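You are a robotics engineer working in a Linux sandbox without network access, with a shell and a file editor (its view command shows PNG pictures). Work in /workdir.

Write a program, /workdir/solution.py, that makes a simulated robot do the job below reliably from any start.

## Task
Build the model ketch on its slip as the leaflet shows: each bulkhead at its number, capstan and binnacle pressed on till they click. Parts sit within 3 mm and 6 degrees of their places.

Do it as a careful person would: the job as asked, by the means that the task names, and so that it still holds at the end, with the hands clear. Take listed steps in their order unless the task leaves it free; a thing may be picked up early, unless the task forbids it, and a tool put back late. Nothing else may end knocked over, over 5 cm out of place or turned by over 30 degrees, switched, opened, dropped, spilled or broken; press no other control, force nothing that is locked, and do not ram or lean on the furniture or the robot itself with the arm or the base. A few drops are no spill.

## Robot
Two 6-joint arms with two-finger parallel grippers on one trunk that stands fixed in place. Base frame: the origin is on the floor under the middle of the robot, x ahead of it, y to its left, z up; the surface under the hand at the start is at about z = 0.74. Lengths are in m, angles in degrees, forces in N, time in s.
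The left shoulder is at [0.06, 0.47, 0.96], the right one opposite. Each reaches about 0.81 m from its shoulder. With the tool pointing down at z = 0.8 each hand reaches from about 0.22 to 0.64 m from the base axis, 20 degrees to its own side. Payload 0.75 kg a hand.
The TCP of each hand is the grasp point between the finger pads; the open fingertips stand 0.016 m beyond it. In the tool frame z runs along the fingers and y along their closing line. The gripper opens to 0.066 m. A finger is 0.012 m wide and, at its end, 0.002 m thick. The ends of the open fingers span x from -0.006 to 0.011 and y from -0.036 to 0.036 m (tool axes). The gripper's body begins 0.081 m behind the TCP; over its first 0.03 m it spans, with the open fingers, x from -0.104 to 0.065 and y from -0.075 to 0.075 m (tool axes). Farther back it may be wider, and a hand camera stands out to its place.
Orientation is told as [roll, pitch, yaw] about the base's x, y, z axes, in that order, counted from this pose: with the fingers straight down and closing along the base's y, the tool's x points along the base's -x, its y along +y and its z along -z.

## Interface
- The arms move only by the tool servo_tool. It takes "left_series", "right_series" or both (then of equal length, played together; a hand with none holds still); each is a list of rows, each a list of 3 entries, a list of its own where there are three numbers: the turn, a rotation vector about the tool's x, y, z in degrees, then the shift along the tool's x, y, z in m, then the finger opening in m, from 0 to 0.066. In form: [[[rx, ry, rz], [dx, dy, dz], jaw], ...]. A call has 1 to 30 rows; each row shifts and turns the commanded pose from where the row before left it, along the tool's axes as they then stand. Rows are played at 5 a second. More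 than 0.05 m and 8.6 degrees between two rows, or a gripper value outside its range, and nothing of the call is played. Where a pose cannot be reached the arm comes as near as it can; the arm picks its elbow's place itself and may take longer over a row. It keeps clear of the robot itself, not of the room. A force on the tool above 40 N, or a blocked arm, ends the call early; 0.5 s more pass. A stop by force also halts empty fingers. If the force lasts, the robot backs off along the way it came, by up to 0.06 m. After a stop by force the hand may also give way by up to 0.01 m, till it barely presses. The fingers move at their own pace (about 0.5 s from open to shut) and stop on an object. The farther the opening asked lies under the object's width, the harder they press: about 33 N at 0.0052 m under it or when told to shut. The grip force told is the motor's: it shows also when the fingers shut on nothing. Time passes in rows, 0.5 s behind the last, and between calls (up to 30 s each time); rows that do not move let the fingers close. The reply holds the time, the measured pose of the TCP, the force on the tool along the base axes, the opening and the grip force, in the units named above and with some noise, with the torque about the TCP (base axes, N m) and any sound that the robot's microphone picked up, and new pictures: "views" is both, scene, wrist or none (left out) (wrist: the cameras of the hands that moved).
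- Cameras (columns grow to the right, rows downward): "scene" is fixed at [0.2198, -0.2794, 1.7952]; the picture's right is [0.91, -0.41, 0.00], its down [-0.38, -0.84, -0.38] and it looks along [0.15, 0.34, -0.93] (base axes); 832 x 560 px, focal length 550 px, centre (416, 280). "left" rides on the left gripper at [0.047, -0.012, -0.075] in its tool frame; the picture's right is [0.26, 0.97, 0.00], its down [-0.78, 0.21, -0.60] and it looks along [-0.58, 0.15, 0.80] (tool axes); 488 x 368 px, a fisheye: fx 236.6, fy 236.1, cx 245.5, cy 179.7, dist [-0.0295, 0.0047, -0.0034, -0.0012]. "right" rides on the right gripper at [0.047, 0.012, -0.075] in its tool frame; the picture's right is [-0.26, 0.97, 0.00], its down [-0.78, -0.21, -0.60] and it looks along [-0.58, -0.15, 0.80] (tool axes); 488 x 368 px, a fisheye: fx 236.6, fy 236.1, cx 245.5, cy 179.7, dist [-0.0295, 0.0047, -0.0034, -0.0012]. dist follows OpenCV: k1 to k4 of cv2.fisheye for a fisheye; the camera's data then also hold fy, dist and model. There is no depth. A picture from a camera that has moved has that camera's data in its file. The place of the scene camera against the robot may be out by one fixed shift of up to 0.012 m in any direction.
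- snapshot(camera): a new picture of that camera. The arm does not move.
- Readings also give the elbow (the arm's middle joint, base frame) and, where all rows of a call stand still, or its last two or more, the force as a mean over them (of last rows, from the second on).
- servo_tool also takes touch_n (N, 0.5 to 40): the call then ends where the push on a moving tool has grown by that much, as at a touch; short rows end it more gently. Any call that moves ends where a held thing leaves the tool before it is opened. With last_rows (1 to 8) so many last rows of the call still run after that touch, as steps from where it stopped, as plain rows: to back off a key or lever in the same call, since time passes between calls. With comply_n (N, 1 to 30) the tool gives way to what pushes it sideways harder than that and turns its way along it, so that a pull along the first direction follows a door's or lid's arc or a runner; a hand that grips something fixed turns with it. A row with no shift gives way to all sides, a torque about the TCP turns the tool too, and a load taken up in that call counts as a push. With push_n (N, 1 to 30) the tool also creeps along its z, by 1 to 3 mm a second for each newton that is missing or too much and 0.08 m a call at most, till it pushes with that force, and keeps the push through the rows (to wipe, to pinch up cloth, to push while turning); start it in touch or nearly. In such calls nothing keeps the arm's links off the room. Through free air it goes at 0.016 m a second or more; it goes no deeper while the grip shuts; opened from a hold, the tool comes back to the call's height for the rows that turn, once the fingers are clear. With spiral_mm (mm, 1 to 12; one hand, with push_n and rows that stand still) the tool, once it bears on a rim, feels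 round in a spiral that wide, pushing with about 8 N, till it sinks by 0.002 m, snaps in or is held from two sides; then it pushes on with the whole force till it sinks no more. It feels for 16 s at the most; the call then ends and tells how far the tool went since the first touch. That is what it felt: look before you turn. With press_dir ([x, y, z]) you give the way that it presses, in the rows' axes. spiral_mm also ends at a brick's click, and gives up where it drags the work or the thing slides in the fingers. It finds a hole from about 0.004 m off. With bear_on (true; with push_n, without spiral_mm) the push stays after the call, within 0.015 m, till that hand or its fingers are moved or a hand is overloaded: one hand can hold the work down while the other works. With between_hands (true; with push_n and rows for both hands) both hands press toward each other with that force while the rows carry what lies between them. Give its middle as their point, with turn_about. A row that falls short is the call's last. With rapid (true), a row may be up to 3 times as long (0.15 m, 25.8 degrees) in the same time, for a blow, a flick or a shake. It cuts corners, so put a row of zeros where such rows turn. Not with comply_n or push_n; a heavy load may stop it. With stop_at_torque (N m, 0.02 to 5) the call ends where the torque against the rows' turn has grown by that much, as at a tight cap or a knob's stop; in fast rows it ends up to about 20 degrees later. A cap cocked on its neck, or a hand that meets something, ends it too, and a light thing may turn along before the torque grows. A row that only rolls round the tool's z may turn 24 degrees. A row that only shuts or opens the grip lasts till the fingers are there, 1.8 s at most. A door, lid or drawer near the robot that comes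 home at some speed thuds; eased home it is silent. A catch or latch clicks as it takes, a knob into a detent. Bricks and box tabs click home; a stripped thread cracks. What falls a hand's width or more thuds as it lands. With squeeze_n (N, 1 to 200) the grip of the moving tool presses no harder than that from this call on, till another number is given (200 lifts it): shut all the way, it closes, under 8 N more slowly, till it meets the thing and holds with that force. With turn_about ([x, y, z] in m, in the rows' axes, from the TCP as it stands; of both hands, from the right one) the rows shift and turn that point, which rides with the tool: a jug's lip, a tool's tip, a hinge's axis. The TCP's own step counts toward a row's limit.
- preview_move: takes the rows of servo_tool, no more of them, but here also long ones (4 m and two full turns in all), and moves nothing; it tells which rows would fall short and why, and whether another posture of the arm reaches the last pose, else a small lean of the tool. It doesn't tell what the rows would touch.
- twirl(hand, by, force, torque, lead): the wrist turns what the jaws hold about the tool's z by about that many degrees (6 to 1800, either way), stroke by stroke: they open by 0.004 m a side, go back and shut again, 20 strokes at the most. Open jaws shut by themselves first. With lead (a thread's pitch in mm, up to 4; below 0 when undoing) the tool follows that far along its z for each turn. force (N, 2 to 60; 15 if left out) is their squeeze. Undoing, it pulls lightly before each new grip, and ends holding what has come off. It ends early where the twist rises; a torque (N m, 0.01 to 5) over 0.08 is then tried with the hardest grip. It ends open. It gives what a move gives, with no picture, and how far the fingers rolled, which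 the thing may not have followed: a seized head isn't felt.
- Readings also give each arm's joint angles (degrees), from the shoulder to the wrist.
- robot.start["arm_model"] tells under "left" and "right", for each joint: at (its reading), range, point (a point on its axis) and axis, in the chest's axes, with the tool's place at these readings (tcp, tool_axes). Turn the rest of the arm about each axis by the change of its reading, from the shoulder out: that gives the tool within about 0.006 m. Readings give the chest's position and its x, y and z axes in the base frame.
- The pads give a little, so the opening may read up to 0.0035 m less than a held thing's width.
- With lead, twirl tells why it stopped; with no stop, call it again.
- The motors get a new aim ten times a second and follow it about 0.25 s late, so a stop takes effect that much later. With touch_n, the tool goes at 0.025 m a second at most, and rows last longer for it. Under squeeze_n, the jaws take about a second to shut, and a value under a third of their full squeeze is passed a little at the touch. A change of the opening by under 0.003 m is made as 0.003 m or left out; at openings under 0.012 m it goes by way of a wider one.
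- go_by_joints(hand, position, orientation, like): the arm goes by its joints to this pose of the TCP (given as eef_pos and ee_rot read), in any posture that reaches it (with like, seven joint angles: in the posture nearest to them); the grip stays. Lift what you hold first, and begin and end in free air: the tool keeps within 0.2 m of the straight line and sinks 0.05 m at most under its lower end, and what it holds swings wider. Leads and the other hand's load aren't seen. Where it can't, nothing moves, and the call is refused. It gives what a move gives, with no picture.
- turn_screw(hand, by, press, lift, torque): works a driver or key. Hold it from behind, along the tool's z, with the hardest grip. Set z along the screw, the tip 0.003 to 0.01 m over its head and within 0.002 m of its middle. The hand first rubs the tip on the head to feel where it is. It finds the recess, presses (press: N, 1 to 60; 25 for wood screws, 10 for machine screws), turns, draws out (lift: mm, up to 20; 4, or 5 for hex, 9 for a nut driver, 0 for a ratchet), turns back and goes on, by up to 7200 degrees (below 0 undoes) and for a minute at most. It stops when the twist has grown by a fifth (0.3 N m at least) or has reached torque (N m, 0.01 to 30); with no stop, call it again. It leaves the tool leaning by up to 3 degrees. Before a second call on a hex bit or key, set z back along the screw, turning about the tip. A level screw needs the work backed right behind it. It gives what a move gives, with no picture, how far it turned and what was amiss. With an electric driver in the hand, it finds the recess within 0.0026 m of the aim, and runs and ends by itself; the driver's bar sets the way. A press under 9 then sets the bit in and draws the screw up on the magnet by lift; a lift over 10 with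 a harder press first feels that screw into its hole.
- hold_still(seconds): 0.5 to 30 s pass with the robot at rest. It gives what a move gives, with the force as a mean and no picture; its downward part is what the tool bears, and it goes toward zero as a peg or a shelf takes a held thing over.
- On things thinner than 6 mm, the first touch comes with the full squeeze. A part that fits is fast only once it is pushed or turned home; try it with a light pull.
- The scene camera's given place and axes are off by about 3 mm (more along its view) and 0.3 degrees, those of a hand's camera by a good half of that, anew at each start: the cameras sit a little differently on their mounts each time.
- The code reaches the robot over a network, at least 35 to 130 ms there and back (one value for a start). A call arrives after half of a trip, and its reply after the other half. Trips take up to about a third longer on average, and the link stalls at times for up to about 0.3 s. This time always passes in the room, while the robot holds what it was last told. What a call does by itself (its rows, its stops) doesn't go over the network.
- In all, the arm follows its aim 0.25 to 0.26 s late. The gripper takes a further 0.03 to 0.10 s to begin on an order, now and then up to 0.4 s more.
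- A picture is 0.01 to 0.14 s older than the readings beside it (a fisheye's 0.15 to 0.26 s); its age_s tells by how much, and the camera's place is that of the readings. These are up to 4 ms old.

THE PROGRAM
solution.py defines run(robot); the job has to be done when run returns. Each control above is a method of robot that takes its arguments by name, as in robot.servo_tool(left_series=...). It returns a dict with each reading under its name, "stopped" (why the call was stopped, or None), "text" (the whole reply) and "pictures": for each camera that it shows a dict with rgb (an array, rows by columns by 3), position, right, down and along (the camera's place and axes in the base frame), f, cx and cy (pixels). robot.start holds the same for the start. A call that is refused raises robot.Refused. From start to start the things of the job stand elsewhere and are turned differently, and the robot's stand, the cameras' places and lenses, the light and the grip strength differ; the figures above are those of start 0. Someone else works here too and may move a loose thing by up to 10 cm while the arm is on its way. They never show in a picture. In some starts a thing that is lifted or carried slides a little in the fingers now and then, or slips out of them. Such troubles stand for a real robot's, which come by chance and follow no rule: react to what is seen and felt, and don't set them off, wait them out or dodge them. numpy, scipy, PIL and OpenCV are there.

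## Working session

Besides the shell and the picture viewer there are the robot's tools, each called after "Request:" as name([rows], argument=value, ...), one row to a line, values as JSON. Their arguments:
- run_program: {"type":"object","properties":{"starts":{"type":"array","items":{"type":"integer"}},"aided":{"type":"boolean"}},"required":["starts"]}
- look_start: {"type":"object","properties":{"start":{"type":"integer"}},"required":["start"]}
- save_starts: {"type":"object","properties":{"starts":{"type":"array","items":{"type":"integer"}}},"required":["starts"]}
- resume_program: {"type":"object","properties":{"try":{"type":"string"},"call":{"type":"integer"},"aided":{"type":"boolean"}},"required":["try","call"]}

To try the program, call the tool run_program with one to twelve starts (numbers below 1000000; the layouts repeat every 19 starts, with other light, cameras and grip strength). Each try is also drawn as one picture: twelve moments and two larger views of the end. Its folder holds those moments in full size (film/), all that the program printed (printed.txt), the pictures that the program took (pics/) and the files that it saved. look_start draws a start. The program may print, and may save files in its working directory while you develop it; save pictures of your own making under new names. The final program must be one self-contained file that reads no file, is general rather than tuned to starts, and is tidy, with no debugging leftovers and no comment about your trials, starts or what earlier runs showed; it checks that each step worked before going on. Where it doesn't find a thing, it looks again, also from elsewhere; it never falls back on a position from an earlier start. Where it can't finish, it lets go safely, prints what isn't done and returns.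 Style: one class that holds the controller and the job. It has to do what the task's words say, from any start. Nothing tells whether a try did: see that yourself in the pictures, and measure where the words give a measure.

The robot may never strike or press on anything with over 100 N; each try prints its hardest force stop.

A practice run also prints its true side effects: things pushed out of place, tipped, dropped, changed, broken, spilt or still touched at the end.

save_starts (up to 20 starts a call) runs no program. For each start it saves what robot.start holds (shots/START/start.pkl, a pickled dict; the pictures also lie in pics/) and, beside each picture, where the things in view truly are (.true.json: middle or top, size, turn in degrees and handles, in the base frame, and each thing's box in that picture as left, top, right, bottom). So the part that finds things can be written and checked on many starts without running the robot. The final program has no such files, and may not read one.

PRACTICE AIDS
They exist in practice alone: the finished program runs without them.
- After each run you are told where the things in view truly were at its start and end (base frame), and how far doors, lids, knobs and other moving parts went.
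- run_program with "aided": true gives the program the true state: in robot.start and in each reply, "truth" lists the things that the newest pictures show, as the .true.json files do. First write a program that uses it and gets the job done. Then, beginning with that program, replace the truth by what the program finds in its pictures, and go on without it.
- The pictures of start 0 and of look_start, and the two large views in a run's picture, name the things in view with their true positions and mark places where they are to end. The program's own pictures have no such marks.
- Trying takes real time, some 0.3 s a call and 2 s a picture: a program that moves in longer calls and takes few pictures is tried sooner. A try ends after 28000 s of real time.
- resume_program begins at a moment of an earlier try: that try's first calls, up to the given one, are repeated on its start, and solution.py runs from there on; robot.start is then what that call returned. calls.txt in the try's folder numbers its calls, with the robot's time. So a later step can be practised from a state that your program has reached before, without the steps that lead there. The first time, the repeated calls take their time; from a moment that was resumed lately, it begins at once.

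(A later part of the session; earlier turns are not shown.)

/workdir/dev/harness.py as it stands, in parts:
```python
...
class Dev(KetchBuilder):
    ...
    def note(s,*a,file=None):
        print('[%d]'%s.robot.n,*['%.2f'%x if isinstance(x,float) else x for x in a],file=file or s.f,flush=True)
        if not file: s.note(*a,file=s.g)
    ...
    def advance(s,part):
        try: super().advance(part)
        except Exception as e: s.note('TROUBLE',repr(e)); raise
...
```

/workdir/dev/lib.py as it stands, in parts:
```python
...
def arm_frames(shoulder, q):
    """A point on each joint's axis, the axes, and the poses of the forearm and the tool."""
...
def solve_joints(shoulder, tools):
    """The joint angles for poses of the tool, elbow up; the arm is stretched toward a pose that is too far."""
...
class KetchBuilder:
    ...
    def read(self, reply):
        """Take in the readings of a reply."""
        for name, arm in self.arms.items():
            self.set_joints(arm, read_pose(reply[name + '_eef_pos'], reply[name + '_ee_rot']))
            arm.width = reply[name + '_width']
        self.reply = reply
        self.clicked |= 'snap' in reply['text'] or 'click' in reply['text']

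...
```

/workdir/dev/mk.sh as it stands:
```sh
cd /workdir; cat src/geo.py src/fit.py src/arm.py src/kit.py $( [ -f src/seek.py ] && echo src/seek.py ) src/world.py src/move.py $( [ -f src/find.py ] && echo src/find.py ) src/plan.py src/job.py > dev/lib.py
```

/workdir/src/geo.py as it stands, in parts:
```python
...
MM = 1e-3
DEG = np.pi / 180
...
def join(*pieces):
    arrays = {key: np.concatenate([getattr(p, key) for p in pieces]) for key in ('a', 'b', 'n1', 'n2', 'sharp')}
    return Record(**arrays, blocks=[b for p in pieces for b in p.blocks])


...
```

```bash
cd /workdir && cat src/kit.py src/world.py
```

```text
# ---------------------------------------------------------------- the kit
# Sizes in mm. Each thing's frame has its origin in the middle of its foot, z up and x toward the bow.

TABLE = 0.74
MAT = 8
STATIONS = 116 - 42.0 * np.arange(7)
HALF_BEAMS = (25, 40, 49, 53, 51, 45, 35)
RACK_PLACES = 44.0 * np.arange(-3, 4)
KEEL_TOP, DECK_TOP, HATCH_TOP = 85.7, 4.0, 16.2
BOW_PIN, STERN_PIN = 95.0, -115.0
FORE_STEP, AFT_STEP = 53.0, -73.0
SIDE_VIEW = (X, Z, -Y)
NUMBER_COLOURS = ('red', 'orange', 'yellow', 'green', 'blue', 'purple', 'white')


def pin(x, radius, foot, top):
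    return lathe([(radius, foot), (radius, top - 2.7), (0.56 * radius, top)], x, 0, 12, True)


def rounded(half_x, half_y, radius):
    angle = np.radians([0, 30, 60, 90])
    corner = np.c_[half_x - radius + radius * np.cos(angle), half_y - radius + radius * np.sin(angle)]
    return np.r_[corner, corner[::-1] * (-1, 1), -corner, corner[::-1] * (1, -1)]


def slip_shape():
    top, low = KEEL_TOP, 59.8
    body = [(-157, low), (-157, 54.5), (-147, 16), (137, 16), (155.5, 50.5), (157.4, low)]
    stem = [(166.2, 101.8), (153.2, 101.8), (149.1, top)]
    slots = [(x + side * half, z) for x in STATIONS
             for side, half, z in ((1, 4.3, top), (1, 3.07, top - 2.5), (1, 3.07, low),
                                   (-1, 3.07, low), (-1, 3.07, top - 2.5), (-1, 4.3, top))]
    ends = np.r_[152.5, STATIONS, -160.4]
    teeth = [rectangle(a + 3.4, b - 3.4, low, top) for a, b in zip(ends[1:], ends)]
    pieces = [box(-189.6, 189.6, -50.15, 50.15, 0, 16),
              prism(body[1:5] + stem + slots + [(-157, top)], -2.91, 2.91, SIDE_VIEW,
                    [body, stem + [body[-1], (149.1, low)]] + teeth)]
    for side in (-1, 1):
        pieces += [mark(rectangle(x - 12.14, x + 12.14, side * 23.77, side * 48.05), 16) for x in STATIONS]
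        pieces += [box(-151, 139.7, side * 2.91, side * 4.0, 16, 29.1), box(-151, 139.7, side * 2.91, side * 18.1, 16, 17.4)]
        pieces += [box(x - 8.86, x + 8.86, side * 2.91, side * 8.8, 52, top) for x in (FORE_STEP, AFT_STEP)]
    return join(*pieces, pin(BOW_PIN, 2.5, top, 101), pin(STERN_PIN, 2.5, top, 101))


def rack_shape():
    ribs = [box(x + side * 3.45, x + side * 9.6, -35.1, 35.1, MAT, 20.4) for x in RACK_PLACES for side in (-1, 1)]
    return join(prism(rounded(159.8, 79.7, 6), 0, MAT), *ribs)


def board_shape():
    return join(prism(rounded(164.8, 109.7, 6), 0, MAT), box(72, 148, -81, -55, MAT, 30))


def bench_room():
    """The bench's slab, the wall at its left end, and the room that the leaflet, the cloths and the next bench take up."""
    leaflet = prism([(-45, 0), (110, 280), (400, 280), (400, 0)], -240, 220, SIDE_VIEW)
    return join(box(-900, 900, -1200, 700, -50, 0), box(-900, 900, 592, 700, 0, 900), leaflet,
                box(30, 400, -600, 600, 0, 55), box(-150, 400, -1200, -630, 0, 140))


def bulkhead_shape(beam):
    side = [(3.1, 24), (3.1, 3), (4.5, 0), (12, 0), (0.56 * beam, 11.6), (0.924 * beam, 34.7), (beam, 50)]
    wing = side[1:] + [(3.1, 50)]
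    parts = [wing, [(-y, z) for y, z in wing], rectangle(-4, 4, 24, 50)]
    plate = prism(side + [(-y, z) for y, z in side[::-1]], -3.1, 3.1, (Y, Z, X), parts)
    tabs = [mark(rectangle(-12, 12, 27.7, 50), 3.1, (Y, Z, face)) for face in (X, -X)]
    return join(plate, *tabs, mark(rectangle(-3.1, 3.1, -12, 12), 50))


def deck_shape():
    side = [(149.4, 3), (137, 13.3), *zip(STATIONS, HALF_BEAMS), (-155, 29)]
    holes = [mark(circle(x, 0, r), DECK_TOP) for x, r in ((STERN_PIN, 2.8), (BOW_PIN, 3.4), (AFT_STEP, 5.3), (FORE_STEP, 5.3))]
    pins = [pin(x, 2.8, DECK_TOP, 13.2) for x in (-49, -27)] + [pin(x, 2.3, HATCH_TOP, 23.5) for x in (7, 29)]
    return join(prism(side + [(x, -y) for x, y in side[::-1]], 0, DECK_TOP),
                box(-0.8, 37.2, -15, 15, DECK_TOP, HATCH_TOP), *holes, *pins)


def cabin_shape():
    roof = [(20.6, 22.5), (-20.6, 22.5)] + [(20.6 * y, 26.4 - 2.5 * y * y) for y in np.linspace(-1, 1, 7)]
    portholes = [mark(circle(x, 12.7, 2.9, 10), 19, (X, Z, face)) for x in (-12, 0, 12) for face in (Y, -Y)]
    return join(box(-21, 21, -19, 19, 0, 22.5), prism(roof, -22.7, 22.7, (Y, Z, X)), *portholes)


def dinghy_shape():
    angle = np.arange(24) * np.pi / 12
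    along, across = np.cos(angle), np.sign(np.sin(angle)) * np.abs(np.sin(angle)) ** 1.34
    rings = [np.c_[a * along, b * across, np.full(24, z)]
             for a, b, z in ((23.4, 12.1, 0), (24, 12.55, 3), (23.6, 12.4, 7), (22.9, 10.4, 11), (21, 4.4, 15.6))]
    return join(loft(rings, True), box(-20.8, 20.8, -0.9, 0.9, 15.6, 16))


def capstan_shape():
    profile = [(11, 0), (11, 3.7), (7.6, 7), (7.2, 18), (10.9, 18.01), (10.9, 24), (5.5, 25.5), (0.5, 26)]
    return join(lathe(profile), mark(circle(0, 0, 3.4), 0, (Y, X, -Z)))


def binnacle_shape():
    profile = [(9, 0), (9, 3), (6.7, 3.01), (6.7, 20.2), (8.9, 20.21), (8.9, 24), (7.6, 28), (5.1, 30.8), (0.5, 32.1)]
    return join(lathe(profile), mark(circle(0, 0, 2.5), 0, (Y, X, -Z)))


def mast_shape(height, collar):
    return join(lathe([(5, 0), (5, 60), (4.5, collar), (3.4, height)], count=16),
                lathe([(8.2, collar - 1.4), (8.2, collar + 1.4)], count=16))


def coat(colour, shape, count=24, key=False, outlined=False, cover=()):
    """Points of one colour, spread over those faces of a shape that no block covers. A key is a spot to search for;
    an outlined coat is not surrounded by its colour."""
    faces = [(b.corners[hull.simplices], hull.equations[:, :3]) for b in shape.blocks for hull in [ConvexHull(b.corners)]]
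    corners, normals = (np.concatenate(v) for v in zip(*faces))
    area = np.linalg.norm(np.cross(corners[:, 1] - corners[:, 0], corners[:, 2] - corners[:, 0]), axis=1)
    for b in [*shape.blocks, *cover]:
        area[((corners.mean(1) + 0.1 * MM * normals) @ b.normals.T + b.offsets < 0).all(1)] = 0
    face = np.searchsorted(np.cumsum(area), (np.arange(count) + 0.5) / count * area.sum())
    points = np.einsum('nk,nkd->nd', np.random.default_rng(0).dirichlet((1, 1, 1), count), corners[face])
    corners = corners.reshape(-1, 3)
    corners = corners[ConvexHull(corners).vertices]
    return Record(colour=colour, points=points, normals=normals[face], corners=corners[::len(corners) // 50 + 1], key=key,
                  outlined=outlined, area=area.sum() / 2, centre=(corners.min(0) + corners.max(0)) / 2, size=np.median(np.ptp(corners, axis=0)))


def make_coats():
    """The colours by which each thing is found."""
    def mat(x, y, *more):
        rim = [box(-x, x, side * (y - 9), side * y, 7, 8) for side in (-1, 1)] + [box(side * (x - 7), side * x, -y, y, 7, 8) for side in (-1, 1)]
        return [coat('mat', join(*rim), 120, True, True), *more]

    def mast(height, collar):
        return [coat('spar', lathe([(4.5, 0), (3.4, height)], count=8), 60, outlined=True),
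                coat('white', lathe([(8.2, collar - 1.4), (8.2, collar + 1.4)], count=8), 16, True)]

    squares = [coat(colour, box(x - 11, x + 11, side * 25, side * 47, 15.9, 16), 12, colour in ('red', 'blue'))
               for x, colour in zip(STATIONS, NUMBER_COLOURS) for side in (-1, 1)]
    coats = {'bench': [coat('bench', box(-395, -380, -596, 596, -1, 0), 120)],
             'slip': squares + [coat('brown', join(box(-188, -160, -50, 50, 15.9, 16), box(160, 188, -50, 50, 15.9, 16)), 80)],
             'rack': mat(159.8, 79.7, coat('wood', join(*[box(x - 9, x + 9, -34, 34, 20, 20.4) for x in RACK_PLACES]), 40)),
             'board': mat(164.8, 109.7, coat('wood', box(72, 148, -81, -55, 29.9, 30)), coat('mat', box(-150, 60, -75, -25, 7.9, 8), 60)),
             'deck': [coat('mahogany', box(-0.8, 37.2, -15, 15, DECK_TOP, HATCH_TOP), 40, True, True),
                      coat('wood', Record(blocks=deck_shape().blocks[:1]), 120, outlined=True)],
             'capstan': [coat('iron', capstan_shape(), 80, True, True)],
             'binnacle': [coat('brass', binnacle_shape(), 80, True, True)],
             'cabin': [coat('white', box(-22.7, 22.7, -20.4, 20.4, 25.9, 26), 80, True, True),
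                       coat('mahogany', box(-21, 21, -18.8, 18.8, 0, 22.6), 40, True, True, cabin_shape().blocks[1:])],
             'dinghy': [coat('white', Record(blocks=dinghy_shape().blocks[:1]), 80, True, True)],
             'short mast': mast(136, 106.2), 'tall mast': mast(186, 142.9)}
    for k, (colour, beam) in enumerate(zip(NUMBER_COLOURS, HALF_BEAMS)):
        legs = [box(-3.1, 3.1, side * 5, side * 0.5 * beam, 14, 26) for side in (-1, 1)]
        wings = [box(-3.1, 3.1, side * 14, side * 0.9 * beam, 36, 48) for side in (-1, 1)]
        coats[f'bulkhead {k + 1}'] = [coat(colour, box(-3.1, 3.1, -12, 12, 27.7, 50), 48, True, True), coat('wood', join(*legs, *wings), 30)]
    return coats


def pinches(point, closing, width, tilts, depths, cost=0.0):
    """Grasps as (pose, width, cost). They close along a line through a point; the hand is tilted about that line,
    and the fingertips reach by one of the depths beyond the point."""
    grasps = []
    for tilt in tilts:
        along = turn(closing * tilt * DEG) @ -Z
        for across in (closing, -closing):
            axes = np.column_stack([np.cross(across, along), across, along])
            unseen = 0.3 * (axes[:2, 0] @ point[:2] > 0)
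            grasps += [(pose((point + along * (depth - FINGERTIP / MM)) * MM, axes), width * MM,
                        cost + unseen + 0.6 * (min(abs(tilt), 90) / 60) ** 2 + 0.06 * (depths[0] - depth))
                       for depth in depths]
    return grasps


def stances(shape, downs):
    """The poses in which a shape lies on a level top with one of these directions down."""
    corners = np.concatenate([b.corners for b in shape.blocks])
    tips = [Rotation.align_vectors([-Z], [down])[0].as_matrix() for down in downs]
    middle = (corners.min(0) + corners.max(0)) / 2
    return np.array([pose(np.r_[-(tip @ middle)[:2], -(corners @ tip[2]).min()], tip) for tip in tips])


def make_kit():
    """The bases and the parts, the parts in the leaflet's order."""
    tilts, steep = (0, 12, 25, 35, 45), (0, 15, 28, 40, 52, 65, 78, 90, 110, 135)
    both = tilts + tuple(-tilt for tilt in tilts[1:])

    def kind(shape, grasps=(), turns=1, host=None, x=0, z=0, entry=(0, 0), downs=(-Z,), clicks=False, twin=None, store=None):
        """A thing looks the same in so many turns about its z, and much the same when turned over by twin. A part has its
        seat on a host; entry tells how high over the seat it is still clear of it, and how high it is already caught.
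        Its store is a base with places that hold such parts."""
        turns = np.array([flat_pose(0, 0, 0, 2 * np.pi * k / turns) for k in range(turns)])
        poses, widths, costs = map(np.array, zip(*grasps or [(np.eye(4), 0, 0)]))
        return dict(shape=shape, solid=solid(shape.blocks), turns=turns, stances=stances(shape, downs), host=host,
                    grasps=Record(poses=turns[:, None] @ poses, widths=widths, costs=costs),
                    seat=pose((x * MM, 0, z * MM)), entry=entry[0] * MM, caught=entry[1] * MM, clicks=clicks,
                    twin=twin, store=store)

    def bulkhead(x, beam):
        grasps = [grasp for y in (18, 25) if y < beam - 6
                  for grasp in pinches((0, y, 41), X, 6, (10, 0, -15, -25, -35, -45), (8, 5), 0.02 * (y - 18))]
        return kind(bulkhead_shape(beam), grasps, 2, 'slip', x, KEEL_TOP - 50, (50, 19), (X, -X),
                    store=('rack', [(place, 0, MAT) for place in RACK_PLACES]))

    def fitting(shape, head, width, x):
        grasps = pinches((0, 0, head), Y, width, steep, (11, 8, 5))
        return kind(shape, grasps, 16, 'slip', x, KEEL_TOP + DECK_TOP, (12, 6), (-Z, X, -X, Z), True,
                    pose(Z * shape.a[:, 2].max(), turn(X * np.pi)))

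    def mast(height, collar, x):
        grasps = pinches((0, 0, collar + 15), Y, 8.4, steep, (12,)) + pinches((0, 0, collar - 24), Y, 9.4, steep[3:], (12,))
        return kind(mast_shape(height, collar), grasps, 16, 'deck', x, 56 - KEEL_TOP, (34, 24), (X, -X),
                    store=('board', [(85, -68, MAT), (135, -68, MAT)]))

    handles = ((11, 6), (-31, 6), (FORE_STEP, 17.7), (AFT_STEP, 17.7))
    kit = {'bench': dict(kind(bench_room()), shape=mark(rectangle(-395.8, 395.8, -596.6, 596.6), 0)),
           'slip': kind(slip_shape(), [g for x, w in handles for g in pinches((x, 0, 78), Y, w, both, (12, 7), abs(x) / 60)]),
           'rack': kind(rack_shape(), [g for x in RACK_PLACES for g in pinches((x, 0, 17), X, 19, both, (7, 4), abs(x) / 100)]),
           'board': kind(board_shape(), twin=flat_pose(0, 0, 0, np.pi))}
    kit |= {f'bulkhead {k + 1}': bulkhead(x, beam) for k, (x, beam) in enumerate(zip(STATIONS, HALF_BEAMS))}
    hatch = pinches((18, 0, 12), Y, 30, both, (6, 3)) + pinches((18, 0, 12), X, 38, both, (6, 3))
    roof = pinches((0, 0, 24), Y, 40.8, tilts, (12, 7)) + pinches((0, 0, 24), X, 45.4, tilts, (12, 7))
    kit['deck'] = kind(deck_shape(), hatch, 1, 'slip', 0, KEEL_TOP, (16, 10), twin=flat_pose(36 * MM, 0, 0, np.pi))
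    kit['capstan'] = fitting(capstan_shape(), 20, 22, BOW_PIN)
    kit['binnacle'] = fitting(binnacle_shape(), 23, 18, STERN_PIN)
    kit['cabin'] = kind(cabin_shape(), roof, 2, 'deck', -38, DECK_TOP, (10, 4.5), (-Z, X, Y, Z), twin=flat_pose(0, 0, 0, np.pi / 2))
    kit['dinghy'] = kind(dinghy_shape(), pinches((0, 0, 6), Y, 25.5, tilts, (4, 2, 0)), 2, 'deck', 18, HATCH_TOP, (8, 3), (-Z, Z))
    kit['short mast'] = mast(136, 106.2, AFT_STEP)
    kit['tall mast'] = mast(186, 142.9, FORE_STEP)
    coats = make_coats()
    return {name: dict(fields, coats=coats.get(name, ())) for name, fields in kit.items()}


class KetchBuilder:
    """Builds the ketch: keeps an estimate of the arms, cameras and things, plans the moves and does the job."""

    def __init__(self, robot):
        self.robot = robot
        self.cov = np.zeros((0, 0))
        self.nodes = []
        self.clicked = False
        self.arms = {name: self.add_arm(name) for name in ('left', 'right')}
        self.read(robot.start)
        self.scene = self.add_node(name='scene', arm=None)
        self.put(self.scene, None, make_view(robot.start['pictures']['scene']).told, 8 * MM, 0.3 * DEG)
        self.things = {name: self.add_node(name=name, known=False, lost=True, touched=False, clicked=False, sights=(), tries=0, **kind)
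                       for name, kind in make_kit().items()}
        self.bench, self.slip, self.rack, self.board, *self.parts = self.things.values()
        self.deck = self.things['deck']

    # ------------------------------------------------------------ the estimate
    # Cameras and things hang on an arm, on one another or on the room. One Kalman filter holds the errors of them all
    # and of the arms' joint readings, so every picture of a known thing also calibrates the arm that took it.

    def add_node(self, size=6, **fields):
        slots = np.arange(size) + len(self.cov)
        self.cov = np.pad(self.cov, (0, size))
        self.nodes.append(Record(slots=slots, parent=None, local=np.eye(4), **fields))
        return self.nodes[-1]

    def add_arm(self, name):
        start = self.robot.start
        model, chest = start['arm_model'][name], np.array(start['chest position'])
        arm = self.add_node(12, name=name, shoulder=chest + model['point'][1], errors=np.zeros((2, 6)), q=None,
                            aim=None, synced=False, jaw=WIDEST, held=None, calibrated=False)
        self.cov[arm.slots, arm.slots] = np.r_[JOINT_OFFSETS, JOINT_WOBBLE] ** 2
        lens = make_view(start['pictures'][name])
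        arm.mount = inverse(read_pose(start[name + '_eef_pos'], start[name + '_ee_rot'])) @ lens.told
        arm.camera = self.add_node(name=name, arm=arm, lens=lens)
        self.put(arm.camera, arm, arm.mount, 1.5 * MM, 0.2 * DEG)
        return arm

    def read(self, reply):
        """Take in the readings of a reply."""
        for name, arm in self.arms.items():
            self.set_joints(arm, read_pose(reply[name + '_eef_pos'], reply[name + '_ee_rot']))
            arm.width = reply[name + '_width']
        self.reply = reply
        self.clicked |= 'snap' in reply['text'] or 'click' in reply['text']

    def set_joints(self, arm, tool):
        """The part of a joint's error that depends on the posture is forgotten as the arm moves."""
        q = solve_joints(arm.shoulder, tool)
        kept = 1.0 if arm.q is None else np.exp(-np.linalg.norm(q - arm.q) / (60 * DEG))
        slots = arm.slots[6:]
        self.cov[slots] *= kept
        self.cov[:, slots] *= kept
        self.cov[slots, slots] += (1 - kept ** 2) * JOINT_WOBBLE ** 2
        arm.errors[1] *= kept
        arm.q = q

    @staticmethod
    def joints(arm):
        """The true joint angles."""
        return arm.q + arm.errors.sum(0)

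    def place(self, node):
        if node is None:
            return np.eye(4)
        if hasattr(node, 'shoulder'):
            return arm_frames(node.shoulder, self.joints(node)).tool
        return self.place(node.parent) @ node.local

    def put(self, node, parent, local, shift, angle):
        """Start a node's estimate afresh; shift and angle are its standard deviations in the parent's axes."""
        node.parent, node.local, node.known, node.lost = parent, local, True, False
        self.cov[node.slots] = self.cov[:, node.slots] = 0
        self.loosen(node, shift, angle)

    def hang(self, node, parent, shift, angle):
        """Hang a node on another parent, where it is."""
        self.put(node, parent, inverse(self.place(parent)) @ self.place(node), shift, angle)

    def loosen(self, node, shift, angle, pivot=None):
        """Allow that the node has shifted, and turned about a point of its parent; a round thing's spin never shows."""
        spread = swing(node.local, node.local[:3, 3] if pivot is None else pivot, shift, angle)
        if len(getattr(node, 'turns', ())) > 2:
            spread[3:] -= np.outer(node.local[:3, 2], node.local[:3, 2] @ spread[3:])
        self.cov[np.ix_(node.slots, node.slots)] += spread @ spread.T

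    def motions(self, node, point):
        """How each of the filter's errors shifts and turns a point that rides on the node."""
        out = np.zeros((6, len(self.cov)))
        while node is not None:
            if hasattr(node, 'shoulder'):
                frames = arm_frames(node.shoulder, self.joints(node))
                out[:, node.slots] = np.tile(np.c_[np.cross(frames.axes, point - frames.points), frames.axes].T, 2)
            else:
                axes = self.place(node.parent)[:3, :3]
                out[:3, node.slots[:3]] = out[3:, node.slots[3:]] = axes
                out[:3, node.slots[3:]] = np.cross(axes.T, point - self.place(node)[:3, 3]).T
            node = node.parent
        return out

    def correct(self, errors):
        for node in self.nodes:
            if hasattr(node, 'shoulder'):
                node.errors += errors[node.slots].reshape(2, 6)
            else:
                node.local = nudged(node.local, errors[node.slots])

    # ------------------------------------------------------------ looking

    def known(self, *but):
        return [thing for thing in self.things.values() if thing.known and not any(thing is other for other in but)]

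    def shapes(self, *but):
        return [(thing.shape, self.place(thing)) for thing in self.known(self.bench, *but)]

    def take_view(self, camera, picture):
        view = make_view(picture)
        view.camera = camera
        if camera.arm:
            self.set_joints(camera.arm, view.told @ inverse(camera.arm.mount))
        return view

    def set_screens(self, view):
        """Bring the view's pose up to date and note what the hands hide in it."""
        view.pose = self.place(view.camera)
        view.screens = [screen for arm in self.arms.values() for screen in self.screens(arm, own=arm is view.camera.arm)]

    def screens(self, arm, q=None, own=False):
        frames = arm_frames(arm.shoulder, self.joints(arm) if q is None else q)
        return [(hand_screen(round(arm.width, 3), own), frames.tool)] + [(FOREARM, frames.forearm)] * (not own)

    def measure(self, view, thing, least=0.5):
        """Fit a thing to a picture and, if it fits, let the filter learn from it."""
        for final in (False, True):
            self.set_screens(view)
            prior = self.place(thing)
            motions = self.motions(thing, prior[:3, 3]) - self.motions(view.camera, prior[:3, 3])
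            cov = motions @ self.cov @ motions.T + np.diag(MODEL_ERROR ** 2)
            fit = match_shape(view, thing.shape, prior, np.linalg.cholesky(cov), self.shapes(thing))
            fit.good = fit.count >= 15 and fit.share >= least
            if not fit.good:
                return fit
            gain, step = self.cov @ motions.T @ np.linalg.inv(cov), difference(fit.pose, prior)
            self.correct(gain @ step)
            if final or np.linalg.norm(step[3:]) < 1.5 * DEG:
                self.cov -= gain @ (cov - fit.cov) @ gain.T
                self.cov = (self.cov + self.cov.T) / 2
                self.set_screens(view)
                return fit

    def snap(self, camera):
        return self.take_view(camera, self.robot.snapshot(camera=camera.name)['pictures'][camera.name])

    def observe(self, view, *things):
        """Measure things and what they stand on; tells for each whether it was seen (None: out of sight)."""
        links = []
        for thing in things:
            line = []
            while thing is not None and not hasattr(thing, 'shoulder'):
                line, thing = [thing] + line, thing.parent
            links += [link for link in line if not any(link is other for other in links)]
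        fits = {thing.name: self.measure(view, thing) for thing in links}
        return {name: True if fit.good else False if fit.count >= 30 else None for name, fit in fits.items()}
```

```bash
cd /workdir && cat dev/harness.py dev/m5.py dev/use.sh; cat dev/tools.py | head -130; grep -n "^def \|^class " src/geo.py src/fit.py src/seek.py
```

```text
import pickle, time, traceback
np.set_printoptions(precision=1, suppress=True, linewidth=200)
WID={50:1,80:2,98:3,106:4,102:5,90:6,70:7}
def tkey(t):
    n=t['name']
    if n=='bulkhead': return 'bulkhead %d'%WID[round(t['size'][1]*1000)]
    return {'keel building slip':'slip','ship deck':'deck','ship cabin':'cabin','bulkhead board':'rack','ship fittings board':'board','ketch leaflet':'leaflet'}.get(n,n)
class Spy:
    def __init__(s,robot): s.r=robot; s.start=robot.start; s.Refused=robot.Refused; s.n=0; s.T={}; s.eat(robot.start); s.dev=None
    def eat(s,rep):
        for t in rep.get('truth',None) or []: s.T[tkey(t)]=t
    def __getattr__(s,name):
        f=getattr(s.r,name)
        def call(**kw):
            rep=f(**kw); s.n+=1; s.eat(rep)
            extra=[l for l in rep['text'].split('\n') if l and not l.startswith(('left_','right_','chest','time_s')) and 'joints allow' not in l] if name!='snapshot' else []
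            if extra or rep.get('stopped'): s.dev.note('REPLY',name,rep.get('stopped'),extra)
            return rep
        return call
class Dev(KetchBuilder):
    def __init__(s,robot):
        s.f=open('log.txt','w'); s.g=open('steps.txt','w'); s.shots=[]; s.t0=time.time(); spy=Spy(robot); spy.dev=s
        if RESUME:
            s.robot=spy; spy.n,st=pickle.load(open(RESUME,'rb')); vars(s).update(st)
            for n,k in make_kit().items(): vars(s.things[n]).update(k)
        else: super().__init__(spy)
    def note(s,*a,file=None):
        print('[%d]'%s.robot.n,*['%.2f'%x if isinstance(x,float) else x for x in a],file=file or s.f,flush=True)
        if not file: s.note(*a,file=s.g)
    def snap(s,camera):
        v=super().snap(camera); v.n=s.robot.n; v.fits={}
        v.truth=dict(s.robot.T); s.shots.append(dict(n=v.n,cam=camera.name,view=v)); return v
    def measure(s,view,thing,*a,**k):
        before=s.place(thing)
        fit=super().measure(view,thing,*a,**k); d=difference(fit.pose,before)
        s.note('   see',view.camera.name,thing.name,'%.2f/%d'%(fit.share,fit.count),'ok' if fit.good else 'BAD','%.1fmm %.1fdeg'%(np.linalg.norm(d[:3])/MM,np.linalg.norm(d[3:])/DEG),file=s.g)
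        if hasattr(view,'fits'):
            view.fits[thing.name]=(fit.pose,fit.share,fit.count); view.poses={t.name:s.place(t) for t in s.known()}
            view.hands={n:(a.width,s.place(a),a.held and a.held.name) for n,a in s.arms.items()}; view.pose=s.place(view.camera)
        return fit
    def step_down(s,arm,node,goal,step,*a,**k):
        super().step_down(arm,node,goal,step,*a,**k); d=difference(s.place(node),goal)
        s.note('      step',d[:3]/MM,d[3:]/DEG,'lag %.1f'%(s.lag(arm)/MM),'F',s.reply[arm.name+'_wrist_force'],'w %.1f'%(arm.width/MM),file=s.g)
    def true_err(s,thing):
        t=s.robot.T.get(thing.name)
        return '' if t is None else ((s.middle(thing)-t['centre'])/MM).round(1)
    def find(s,thing,*a):
        t=time.process_time(); super().find(thing,*a); s.note('found',thing.name,brief(s.place(thing)),s.true_err(thing),'%.0fs'%(time.process_time()-t))
    def feel_in(s,arm,part,goal):
        n=s.robot.n; r=super().feel_in(arm,part,goal); d=difference(s.place(part),goal); s.note('feel',r,s.robot.n-n,d[:3]/MM,'q3 %.0f'%(arm.q[2]/DEG)); return r
    def mount(s,part):
        s.checkpoint(part.name); ok=super().mount(part)
        m=s.misfit(part); s.note('MOUNTED' if ok else 'FAILED',part.name,m[:3]/MM,m[3:]/DEG,'sim %.0f cpu %.0f'%(s.reply['time_s'],time.process_time())); return ok
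    def advance(s,part):
        try: super().advance(part)
        except Exception as e: s.note('TROUBLE',repr(e)); raise
    def checkpoint(s,tag):
        st={k:v for k,v in vars(s).items() if k not in('robot','f','g','shots','t0')}; st['reply']={k:v for k,v in s.reply.items() if k!='pictures'}
        pickle.dump((s.robot.n,st),open('cp_%s.pkl'%tag.replace(' ',''),'wb')); s.note('== checkpoint',tag)
    def save(s):
        out=[]
        for x in s.shots:
            v=x['view']; out.append({k:getattr(v,k) for k in vars(v) if k not in('smooth','screens','camera','maps','tones','free')}|dict(cam=x['cam']))
        pickle.dump(out,open('shots.pkl','wb')); pickle.dump(s.robot.T,open('truth.pkl','wb')); s.note('calls',s.robot.n,'pictures',len(out),'sim %.0f'%s.reply['time_s'],'real %.0f'%(time.time()-s.t0),'cpu %.0f'%time.process_time())
    def from_truth(s):
        for a in s.arms.values(): s.rest(a)
        v=s.snap(s.scene); T=s.robot.T
        flat=((2*MM,2*MM,.3*MM),(.1*DEG,.1*DEG,1*DEG))
        fp=lambda t,z,dy=0: flat_pose(*t['centre'][:2],z,(t['yaw']+dy)*DEG)
        s.put(s.slip,None,fp(T['slip'],TABLE),*flat); s.put(s.rack,None,fp(T['bulkhead 5'],TABLE),*flat)
        s.put(s.board,None,fp(T['deck'],TABLE)@pose((.002,-.048,0)),*flat)
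        for k,n in enumerate([3,6,1,5,7,2,4]): s.put(s.things['bulkhead %d'%n],s.rack,pose((RACK_PLACES[k]*MM,0,MAT*MM)),(.3*MM,1*MM,.2*MM),(.3*DEG,.5*DEG,.3*DEG))
        s.put(s.things['deck'],None,fp(T['deck'],.748)@pose((.003,0,0)),*flat)
        for n in('short mast','tall mast','cabin','dinghy','capstan','binnacle'):
            t=T[n]; P=fp(t,t['foot_top_z'][0])
            if n=='binnacle' and t['tilt']>60: P=pose(t['centre'],turn(X*90*DEG))@pose((0,0,-.016))
            s.put(s.things[n],None,P,(1.5*MM,1.5*MM,.5*MM),(.5*DEG,.5*DEG,2*DEG))
        s.put(s.bench,None,flat_pose(*(s.place(s.board)[:2,3]+(.187,.333)),TABLE,0),(.02,.02,.3*MM),(.05*DEG,.05*DEG,1*DEG))
        for b in(s.slip,s.rack,s.board,s.bench): s.measure(v,b,.3)
def brief(x):
    if isinstance(x,Record): return getattr(x,'name','rec')
    if isinstance(x,np.ndarray): return '(%.3f %.3f %.3f y%.0f t%.0f)'%(*x[:3,3],yaw_of(x)/DEG,np.arccos(min(abs(x[2,2]),1))/DEG) if x.shape==(4,4) else 'arr'
    if isinstance(x,(tuple,list)): return '['+' '.join(map(brief,x[:4]))+']' if not(x and isinstance(x[0],list)) else 'list'
    return '%.2f'%x if isinstance(x,float) else str(x)
def traced(name,short):
    def f(s,*a,**k):
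        t=time.process_time(); n=s.robot.n
        if not name.startswith('plan'): s.note(name,*map(brief,a),file=None if short else s.g)
        r=getattr(KetchBuilder,name)(s,*a,**k)
        if name.startswith('plan'): s.note(name,*map(brief,a),'->',brief(r),'%.1fs'%(time.process_time()-t),file=None if short else s.g)
        return r
    if hasattr(KetchBuilder,name): setattr(Dev,name,f)
for n in('plan_carry','plan_stand','plan_relay','drag','put_down','examine','verify','press','hand_over','push_back'): traced(n,True)
for n in('take','fit','look','overview','close_in','inspect','push_home','let_go','check_seat','withdraw','travel','plan_fit','recover'): traced(n,False)
RESUME=None
def run(robot):
    d=Dev(robot)
    try: main(d)
    except Exception: d.note(traceback.format_exc())
    d.save(); print('\n'*3000)
def main(d):
    if not RESUME:
        d.survey(); d.note('SURVEY sim %.0f'%d.reply['time_s'],[a.errors[0]/DEG for a in d.arms.values()])
    else: d.read(d.robot.start)
    for p in d.parts:
        if (p.lost or not d.seated(p)) and not d.mount(p): break
    for a in d.arms.values(): d.rest(a)
cd /workdir; sh dev/mk.sh; cat dev/lib.py dev/harness.py dev/$1.py > solution.py; python3 -m pyflakes solution.py 2>/dev/null | head; python3 -c "import ast;ast.parse(open('solution.py').read())"
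import sys,pickle,json,time
sys.path[:0]=['/workdir/src','/workdir/dev']
from lib import *
from mont import mont
from lg import shots
np.set_printoptions(precision=3,suppress=True,linewidth=170)
def rectify(view,T,u,v,level,axes=(X,Y,Z),res=5,grid=10):
    """T: object pose in camera frame; u,v ranges in mm; v runs upward"""
    uu,vv=np.meshgrid(np.arange(u[0],u[1],1/res),np.arange(v[1],v[0],-1/res))
    P=(uu[...,None]*axes[0]+vv[...,None]*axes[1]+level*axes[2])*MM
    px=project(view,apply(T,P)).astype(np.float32)
    im=cv2.remap(view.rgb[:,:,::-1],px,None,cv2.INTER_CUBIC)
    return im
def gridify(im,u,v,res,grid=10):
    im=np.ascontiguousarray(im.astype(np.uint8));o=im.copy()
    for a in range(int(np.ceil(u[0]/grid))*grid,int(u[1]),grid):
        x=int(round((a-u[0])*res));cv2.line(o,(x,0),(x,im.shape[0]),(255,255,0),1)
    for a in range(int(np.ceil(v[0]/grid))*grid,int(v[1]),grid):
        y=int(round((v[1]-a)*res));cv2.line(o,(0,y),(im.shape[1],y),(255,255,0),1)
    im=cv2.addWeighted(im,.7,o,.3,0)
    for a in range(int(np.ceil(u[0]/grid))*grid,int(u[1]),grid):
        cv2.putText(im,str(a),(int((a-u[0])*res)+1,12),0,.38,(255,0,255),1,cv2.LINE_AA)
    for a in range(int(np.ceil(v[0]/grid))*grid,int(v[1]),grid):
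        cv2.putText(im,str(a),(1,int((v[1]-a)*res)-1),0,.38,(255,0,255),1,cv2.LINE_AA)
    return im
def overlay(view,items,scale=2,crop=None,spacing=3.0):
    im=cv2.resize(view.rgb[:,:,::-1],None,fx=scale,fy=scale,interpolation=cv2.INTER_CUBIC)
    for k,(sh,T) in enumerate(items):
        e=edge_points(view,sh,T,[o for j,o in enumerate(items) if j!=k],spacing=spacing,apart=0)
        for p in e.pixels:
            cv2.circle(im,tuple(((p+.5)*scale*16-8).astype(int)),16,[(0,255,0),(255,0,255),(255,255,0),(0,0,255)][k%4],-1,cv2.LINE_AA,4)
    if crop is not None:
        x0,y0,x1,y1=[int(c*scale) for c in crop]; im=im[max(y0,0):y1,max(x0,0):x1]
    return im
def bundle(make,par,obs,free,iters=4,reach=2,verbose=True,spacing=3.0,fixpose=False):
    """obs: list of Record(view,pose[,others]); make(par)->shape; per-view free pose; shared shape parameters"""
    for it in range(iters):
        sh=make(par);alt=[make({**par,k:par[k]+0.02}) for k in free]
        H=np.eye(len(free))/3.0**2;g=np.zeros(len(free));back=[];res=[]
        for o in obs:
            v=o.view;T=o.pose
            e=edge_points(v,sh,T,getattr(o,'others',()),spacing,apart=min(3.0,1.1*spacing))
            if len(e.points)<8: back.append(None);continue
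            off,w=find_edges(v,e.pixels,e.normal,reach);w=w/(1+(off/(0.25*reach))**2)**2
            seen=apply(T,e.points);Jp=edge_rows(v,T,e.points,e.normal);G=Jp[:,:3]
            pt=lambda s:s.a[e.edge]+e.share[:,None]*(s.b-s.a)[e.edge]
            Js=np.stack([np.sum(((pt(a)-e.points)@T[:3,:3].T)*G,1)/0.02 for a in alt],1) if free else np.zeros((len(w),0))
            A=Jp.T@(Jp*w[:,None])+np.diag([1e4]*3+[1e2]*3)*(1e9 if fixpose else 1);B=Jp.T@(Js*w[:,None]);b=Jp.T@(w*off)
            if hasattr(o,'prior'): W=np.diag(.5**2/o.sigma**2);A=A+W;b=b+W@difference(o.prior,T)
            Ai=np.linalg.inv(A);H+=Js.T@(Js*w[:,None])-B.T@Ai@B;g+=Js.T@(w*off)-B.T@Ai@b;back.append((Ai,B,b));res.append(off[w>0.1])
        d=np.linalg.solve(H,g)
        for k,x in zip(free,d): par[k]+=x
        for o,bk in zip(obs,back):
            if bk: o.pose=nudged(o.pose,bk[0]@(bk[2]-bk[1]@d))
    res=np.concatenate(res)
    if verbose: print('rms %.3f n %d'%(res.std(),len(res)),' '.join('%s=%.2f(%.2f)'%(k,par[k],s*.3) for k,s in zip(free,np.sqrt(np.diag(np.linalg.inv(H))))))
    return par
# finger mask from the per-pixel maximum over many pictures
def still_mask(S):
    m=np.percentile(np.array([s['pic']['rgb'].max(2) for s in S]),85,axis=0)<105
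    return m
from kin import rpy,fk,ik,qread
def finger_screen(w):
    ps=[]
    for s in(-1,1):
        for pts in ([(x,y,h) for h,xs,ys in((-21,(-4,8),(-1,3)),(0,(-12,11),(0,11)),(30,(-26,17),(2,27)),(48,(-31,19),(3,31))) for x in xs for y in ys],
                    [(x,y,h) for h,xs in((29,(10,18)),(38,(10,28)),(50,(10,28)),(58,(10,23))) for x in xs for y in(3,31)],
                    [(x,y,h) for x in(-28,23) for y in(4,32) for h in(46,80)]):
            ps.append(screen([(x,s*(y+w/2/MM),-h) for x,y,h in pts]))
    ps.append(screen([(x,y,-h) for x in(-38,25) for y in(-76,76) for h in(69,100)]))
    return join(*ps)
def hand_view(s):
    v=make_view(s['pic']);h=s['cam'];r=s['rep']
    v.tool=inverse(v.pose)@pose(r[h+'_eef_pos'],rpy(*r[h+'_ee_rot']));v.w=r[h+'_width']
    v.screens=[(finger_screen(v.w),v.tool)]
    return v
def show_mask(v):
    px=np.stack(np.meshgrid(np.arange(488),np.arange(368)),-1).reshape(-1,2)
    sh,T=v.screens[0];B=inverse(T)
    m=hidden(sh,B[:3,3],apply(B,pixel_rays(v,px)*.5)).reshape(368,488)
    im=v.rgb[:,:,::-1].copy();im[m&(cv2.erode(m.astype(np.uint8),np.ones((3,3)))==0)]=(0,255,0);return im
CAL={('005_start7','left'):([1.94,-0.824,0.262,-4.808,0.376,2.711],[0.92,0.256,1.525,0.176,0.021,0.124])}
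def calibrated(run,s):
    v=hand_view(s);h=s['cam'];d=pickle.load(open(f'/workdir/runs/{run}/log.pkl','rb'))[0][1];am=d['arm_model'][h]
    M=inverse(pose(np.array(am['tcp'])+[0,0,.96],np.array(am['tool_axes'])))@make_view(d['pictures'][h]).told
    t=v.told@inverse(M);v.q=ik(h,t[:3,3],t[:3,:3]);v.M=M
    if (run,h) in CAL:
        o,m=map(np.array,CAL[run,h]);v.pose=pose(*fk(h,v.q+o*DEG))@nudged(M,np.r_[m[:3]*MM,m[3:]*DEG])
    return v
class Replay:
    def __init__(s,run): s.start=pickle.load(open(f'/workdir/runs/{run}/log.pkl','rb'))[0][1]
def replay_view(K,s):
    K.read(s['rep']);cam=K.scene if s['cam']=='scene' else K.arms[s['cam']].camera
    v=K.take_view(cam,s['pic']);K.set_screens(v);return v
KIT=None
def load(run,start='*'):
    import glob
    global KIT
    KIT=KIT or make_kit()
    out=[]
    for s in pickle.load(open(glob.glob(f'/workdir/runs/{run:03d}_start{start}')[0]+'/shots.pkl','rb')):
        v=Record(**s); v.smooth=cv2.GaussianBlur(v.rgb.astype(np.float32),(0,0),.6)
        v.maps={}
        if run<=15 and hasattr(v,'poses'): v.poses={k:v.pose@T for k,T in v.poses.items()}; v.hands={k:(w,v.pose@T,h) for k,(w,T,h) in v.hands.items()}
        v.screens=[(hand_screen(round(w,3),n==v.cam),T) for n,(w,T,_) in getattr(v,'hands',{}).items()]; out.append(v)
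    return out
def show(v,names,size=200,scale=3,dots=True,centre=None):
    items=[(KIT[n]['shape'],v.poses[n]) for n in names if n in v.poses]
    n=centre or names[0]; c=project(v,apply(v.poses[n],KIT[n]['solid'].centre)); h,w=v.rgb.shape[:2]
    x0=int(np.clip(c[0]-size/2,0,w-size)); y0=int(np.clip(c[1]-size/2,0,h-size))
    im=overlay(v,items if dots else [],scale,(x0,y0,x0+size,y0+size)).copy(); cv2.putText(im,f'{v.n} {v.cam}',(4,14),0,.5,(0,255,255),1,cv2.LINE_AA); return im
def grid(ims,cols,path):
    h=max(i.shape[0] for i in ims); w=max(i.shape[1] for i in ims); rows=-(-len(ims)//cols); o=np.zeros((rows*h,cols*w,3),np.uint8)
    for k,i in enumerate(ims): o[k//cols*h:k//cols*h+i.shape[0],k%cols*w:k%cols*w+i.shape[1]]=i
    cv2.imwrite(path,o)
def restore(path):
    K=KetchBuilder.__new__(KetchBuilder); n,st=pickle.load(open(path,'rb')); vars(K).update(st)
    for nm,k in make_kit().items(): vars(K.things[nm]).update(k)
    return K
src/geo.py:17:def unit(v):
src/geo.py:22:def turn(vector):
src/geo.py:27:def turn_of(matrix):
src/geo.py:32:def pose(place=(0, 0, 0), axes=None):
src/geo.py:40:def flat_pose(x, y, z, yaw):
src/geo.py:44:def inverse(T):
src/geo.py:48:def apply(T, points):
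src/geo.py:52:def shifted(T, shift):
src/geo.py:56:def nudged(T, step):
src/geo.py:61:def difference(A, B):
src/geo.py:66:def yaw_of(T):
src/geo.py:70:def wrap(angle):
src/geo.py:74:def cheapest(costs, further):
src/geo.py:91:def block(points):
src/geo.py:100:def piece(a, b, n1, n2, sharp, blocks=()):
src/geo.py:107:def join(*pieces):
src/geo.py:112:def prism(outline, low, high, axes=(X, Y, Z), parts=None):
src/geo.py:127:def rectangle(x0, x1, y0, y1):
src/geo.py:131:def box(x0, x1, y0, y1, z0, z1):
src/geo.py:135:def circle(x, y, radius, count=16):
src/geo.py:140:def mark(outline, level, axes=(X, Y, Z)):
src/geo.py:147:def loft(rings, convex=False):
src/geo.py:161:def lathe(profile, x=0.0, y=0.0, count=24, convex=False):
src/geo.py:166:def screen(points):
src/geo.py:172:def hidden(shape, eye, points, slack=0.7 * MM):
src/geo.py:192:def solid(blocks, step=4 * MM):
src/geo.py:209:def clearance(bodies, obstacles, enough, least=-np.inf):
src/geo.py:231:def make_view(picture):
src/geo.py:243:def bend(view, angle):
src/geo.py:248:def project(view, points):
src/geo.py:257:def pixel_rays(view, pixels):
src/geo.py:267:def in_picture(view, pixels, margin=4):
src/geo.py:275:def sample(image, pixels):
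src/geo.py:284:def in_sight(view, points, others=()):
src/geo.py:293:def edge_points(view, shape, T, others=(), spacing=4.0, apart=2.2):
src/geo.py:324:def edge_profiles(view, pixels, normal, reach):
src/geo.py:333:def find_edges(view, pixels, normal, reach):
src/fit.py:5:def edge_rows(view, T, points, normal):
src/fit.py:13:def fit_shape(views, shape, T, spread, others=(), reaches=(5, 3, 2), prior=None, spacing=4.0):
src/fit.py:41:def edge_maps(view, width):
src/fit.py:56:def edge_scores(view, maps, seen, normal):
src/fit.py:65:def seek_shape(view, shape, T, spread, others=(), tries=4, spacing=4.0, draws=3000):
src/fit.py:94:def swing(T, pivot, shift, angle):
src/fit.py:102:def match_shape(view, shape, T, spread, others=()):
src/seek.py:16:def alike(first, second):
src/seek.py:21:def grid_points(*axes):
src/seek.py:25:def balance(view):
src/seek.py:40:def colour_map(view, colour):
src/seek.py:50:def spots(views, key, points, taken, count):
src/seek.py:70:def coat_scores(views, coats, poses):
src/seek.py:94:def scatter(thing, poses, spread, random):
src/seek.py:102:def climb(views, thing, poses, spread, keep):
src/seek.py:114:def distinct(thing, poses, shift, angle):
src/seek.py:125:def poses_at(point, key, tips, count):
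src/seek.py:131:def play_of(shift, angle):
src/seek.py:136:def recognise(views, thing, poses, spread, others):
src/seek.py:159:def any_attitude(views, thing, key, point, others):
src/seek.py:173:def any_slide(views, thing, tool, grip, others):
src/seek.py:183:def aim_off(tries):
```

```bash
cd /workdir && cat dev/ed.py && python3 - <<'E'
import re
p='/workdir/dev/harness.py'; s=open(p).read()
s=s.replace("""'w %.1f'%(arm.width/MM),file=s.g)""","""'w %.1f'%(arm.width/MM),'q',' '.join('%.2f'%x for x in arm.q/DEG),'lead',' '.join('%.2f'%x for x in (solve_joints(arm.shoulder,arm.aim)-arm.q)/DEG),file=s.g)""")
open(p,'w').write(s)
E
grep -n "checkpoint deck" -A90 runs/021_start0/steps.txt | grep -v "  see" | cut -c1-170 | head -90
```

```text
def sub(p,*pairs):
    p='/workdir/src/'+p if '/' not in p else p
    s=open(p).read()
    for a,b in zip(pairs[::2],pairs[1::2]):
        assert s.count(a)==1,(p,a,s.count(a)); s=s.replace(a,b)
    open(p,'w').write(s)
def cut(p,start,end,new):
    """replace from start (inclusive) up to end (exclusive; None = end of file)"""
    p='/workdir/src/'+p if '/' not in p else p
    s=open(p).read(); assert s.count(start)==1,(p,start,s.count(start)); i=s.index(start); j=len(s) if end is None else s.index(end,i+1)
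    open(p,'w').write(s[:i]+new+s[j:])
562:[402] == checkpoint deck
563-[402] plan_carry deck -> [[right 0 9] 5.81] 0.0s
564-[402] plan_stand slip list -> (0.373 0.061 0.740 y-41 t0) 0.7s
565-[402] drag slip (0.373 0.061 0.740 y-41 t0)
566-[402] take left slip 0 20
567-[402] travel left (0.371 0.131 0.873 y79 t12)
568-[402] travel right arr
570-[408]       step [-0.4 -0.9 13.6] [ 0.2  0.1 -0.4] lag 3.1 F [2.6, -1.7, 4.7] w 19.8
571-[409]       step [-0.7 -1.   9.7] [ 0.2  0.1 -0.5] lag 3.2 F [2.9, -1.3, 5.0] w 19.8
572-[410]       step [-0.7 -0.3  5.4] [ 0.1  0.1 -0.6] lag 2.8 F [2.2, -2.3, 4.4] w 19.8
573-[411]       step [-0.5  0.3  1.1] [ 0.2  0.2 -0.6] lag 2.5 F [2.5, -2.1, 4.1] w 19.8
574-[412]       step [-0.7  0.8 -1. ] [ 0.3  0.3 -0.5] lag 1.9 F [-0.6, 0.5, 3.6] w 19.8
575-[415] withdraw left
577-[419] plan_carry deck -> [[right 0 45] 1.64] 0.1s
578-[419] take right deck 0 45
579-[419] travel right (0.475 -0.191 0.820 y90 t25)
582-[423]       step [ 0.7 -0.2 14.2] [ 0.1 -0.2 -0.1] lag 3.7 F [3.3, 1.3, 4.1] w 52.1
583-[424]       step [ 0.4 -0.4  9.4] [ 0.  -0.2  0. ] lag 2.9 F [1.4, 0.0, 4.1] w 52.1
584-[425]       step [-0.1 -0.6  5.4] [ 0.  -0.2  0. ] lag 2.9 F [3.3, 1.4, 4.6] w 52.1
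585-[426]       step [-0.2 -0.9  1.1] [ 0. -0. -0.] lag 2.7 F [1.7, 1.0, 4.1] w 52.1
586-[427]       step [-0.6 -1.1 -0.8] [-0.1  0.1 -0.2] lag 2.4 F [-1.9, -0.7, 3.8] w 52.1
587-[429] plan_fit right deck -> (0.000 0.000 0.000 y0 t0) 0.0s
588-[429] fit right deck (0.000 0.000 0.000 y0 t0)
589-[429] travel right (0.376 0.051 0.902 y29 t25)
590-[429] travel left arr
591-[432] travel left arr
592-[433] inspect right deck
597-[435] plan_fit right deck -> (0.000 0.000 0.000 y0 t0) 0.0s
598-[435] close_in right deck (0.373 0.070 0.826 y-61 t0) 0.02
599-[437]       step [-0.1 -0.5 36.6] [-0.   0.1 -0.2] lag 2.5 F [2.1, 3.6, 3.2] w 36.9
600-[438]       step [ 0.5 -0.6 31.2] [-0.1  0.1 -0.3] lag 0.7 F [0.4, -1.7, 3.5] w 36.9
601-[439]       step [ 0.5 -0.2 28.8] [ 0.1  0.1 -0.2] lag 1.7 F [1.6, 3.8, 3.3] w 36.9
602-[440]       step [ 0.4 -0.2 25.2] [ 0.1  0.1 -0.2] lag 1.6 F [2.8, 2.7, 4.8] w 36.9
603-[441]       step [-0.3  0.4 23. ] [ 0.1  0.1 -0.2] lag 1.9 F [2.6, 2.6, 3.7] w 36.9
604-[442]       step [-0.9 -0.4 20.2] [-0.   0.1 -0.2] lag 1.6 F [1.4, 1.9, 5.0] w 36.9
605-[443]       step [-1.4 -0.7 16.9] [-0.3  0.2 -0.2] lag -0.9 F [-3.9, -7.6, 2.2] w 36.9
606-[443] inspect right deck
611-[445] plan_fit right deck -> (0.000 0.000 0.000 y0 t0) 0.0s
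612-[445] close_in right deck (0.373 0.070 0.826 y-61 t0) 0.02
613-[447]       step [-0.1 -1.3 33.6] [-0.1  0.3  0.1] lag -0.5 F [0.0, -1.7, 2.6] w 36.9
614-[448]       step [-0.2 -1.2 29. ] [-0.3  0.4 -0. ] lag -1.5 F [-3.3, -7.6, 1.5] w 36.9
615-[449]       step [-1.  -0.8 23.8] [-0.7  0.4 -0.2] lag -3.0 F [-6.5, -14.8, 0.5] w 36.9
616-[450]       step [-0.7 -1.3 21. ] [-0.9  0.4 -0.2] lag -3.2 F [-7.7, -16.7, -0.4] w 36.9
617-[451]       step [-0.2  0.1 19.4] [-0.9  0.5 -0.1] lag -3.3 F [-7.2, -16.9, 0.1] w 36.9
618-[451] inspect right deck
623-[454]       step [ 0.   0.9 17.3] [-0.8  0.3 -0.2] lag -2.5 F [-6.1, -15.5, 0.0] w 36.9
624-[455]       step [ 1.1  2.6 17.6] [-0.4  0.1 -0.2] lag 0.2 F [-1.4, -4.7, 2.9] w 36.9
625-[456]       step [ 1.5  3.6 17.2] [-0.2 -0.  -0.2] lag 2.2 F [2.1, 2.7, 4.5] w 36.9
626-[457]       step [ 1.3  2.8 14.7] [-0.1 -0.1 -0.2] lag 2.1 F [4.0, 5.9, 7.9] w 36.9
627-[458]       step [ 1.7  3.5 14.8] [-0.  -0.4 -0.1] lag 4.7 F [3.6, 8.4, 11.2] w 36.9
628-[459]       step [ 2.   3.6 14.5] [ 0.2 -0.6 -0.1] lag 6.9 F [5.1, 11.4, 11.8] w 36.9
629-[462]       step [-0.5  1.2 13.1] [ 0.2 -0.4 -0.2] lag 7.9 F [-2.2, -1.9, 8.9] w 36.9
630-[462] feel False 9 [-0.5  1.2 13.1] q3 64
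631-[463] inspect right deck
636-[465] plan_fit right deck -> (0.000 0.000 0.000 y0 t0) 0.0s
637-[465] close_in right deck (0.373 0.070 0.826 y-61 t0) 0.02
638-[467]       step [-0.2 -2.4 33.4] [-0.7  0.4 -0. ] lag -0.5 F [-4.5, -8.0, 0.9] w 36.9
639-[468]       step [-1.3 -1.7 27.4] [-1.   0.6 -0. ] lag -2.8 F [-7.3, -16.4, 0.4] w 36.9
640-[469]       step [ 0.1 -1.1 24.1] [-1.   0.6 -0. ] lag -2.6 F [-8.3, -16.7, 0.3] w 36.9
641-[470]       step [-0.1  0.4 21.9] [-1.   0.6 -0. ] lag -2.3 F [-9.3, -16.1, 0.7] w 36.9
642-[471]       step [ 0.7  2.5 22.1] [-0.5  0.4 -0.1] lag 0.1 F [-0.3, -3.4, 2.1] w 36.9
643-[472]       step [ 1.1  3.5 21.9] [-0.2  0.3 -0.1] lag 2.3 F [2.5, 1.0, 4.6] w 36.9
644-[473]       step [ 0.8  3.3 19.2] [-0.2  0.3 -0. ] lag 2.0 F [1.2, 3.4, 4.0] w 36.9
645-[473] inspect right deck
650-[475] plan_fit right deck -> (0.000 0.000 0.000 y0 t0) 0.0s
651-[475] TROUBLE RuntimeError('the deck did not go in')
652-[475] recover
```

```bash
cd /workdir && python3 - <<'E'
p='/workdir/dev/harness.py'; s=open(p).read()
s=s.replace("""    def true_err(s,thing):""","""    def taus(s,arm):
        fr=arm_frames(arm.shoulder,arm.q); F=np.array(s.reply[arm.name+'_wrist_force']); M=np.array(s.reply[arm.name+'_wrist_torque'])
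        return np.cross(fr.axes,fr.tool[:3,3]-fr.points)@F+fr.axes@M
    def play(s,arm,aims,*a,**k):
        try: super().play(arm,aims,*a,**k)
        finally:
            if VERBOSE: s.note('        play',len(aims),'q',' '.join('%.2f'%x for x in arm.q/DEG),'lead',' '.join('%.2f'%x for x in (solve_joints(arm.shoulder,arm.aim)-arm.q)/DEG),'tau',' '.join('%.2f'%x for x in s.taus(arm)),file=s.g)
    def true_err(s,thing):""")
s=s.replace("""'w %.1f'%(arm.width/MM),'q',' '.join('%.2f'%x for x in arm.q/DEG),'lead',' '.join('%.2f'%x for x in (solve_joints(arm.shoulder,arm.aim)-arm.q)/DEG),file=s.g)""","""'w %.1f'%(arm.width/MM),file=s.g)""")
s=s.replace("RESUME=None\n","RESUME=None\nVERBOSE=True\n")
open(p,'w').write(s)
E
cat > dev/m6.py <<'E'
RESUME='/workdir/runs/021_start0/cp_deck.pkl'
def main(d):
    d.read(d.robot.start)
    d.advance(d.deck)
    try: d.advance(d.deck)
    except RuntimeError: pass
E
sh dev/use.sh m6
```

```text
(no output)
```

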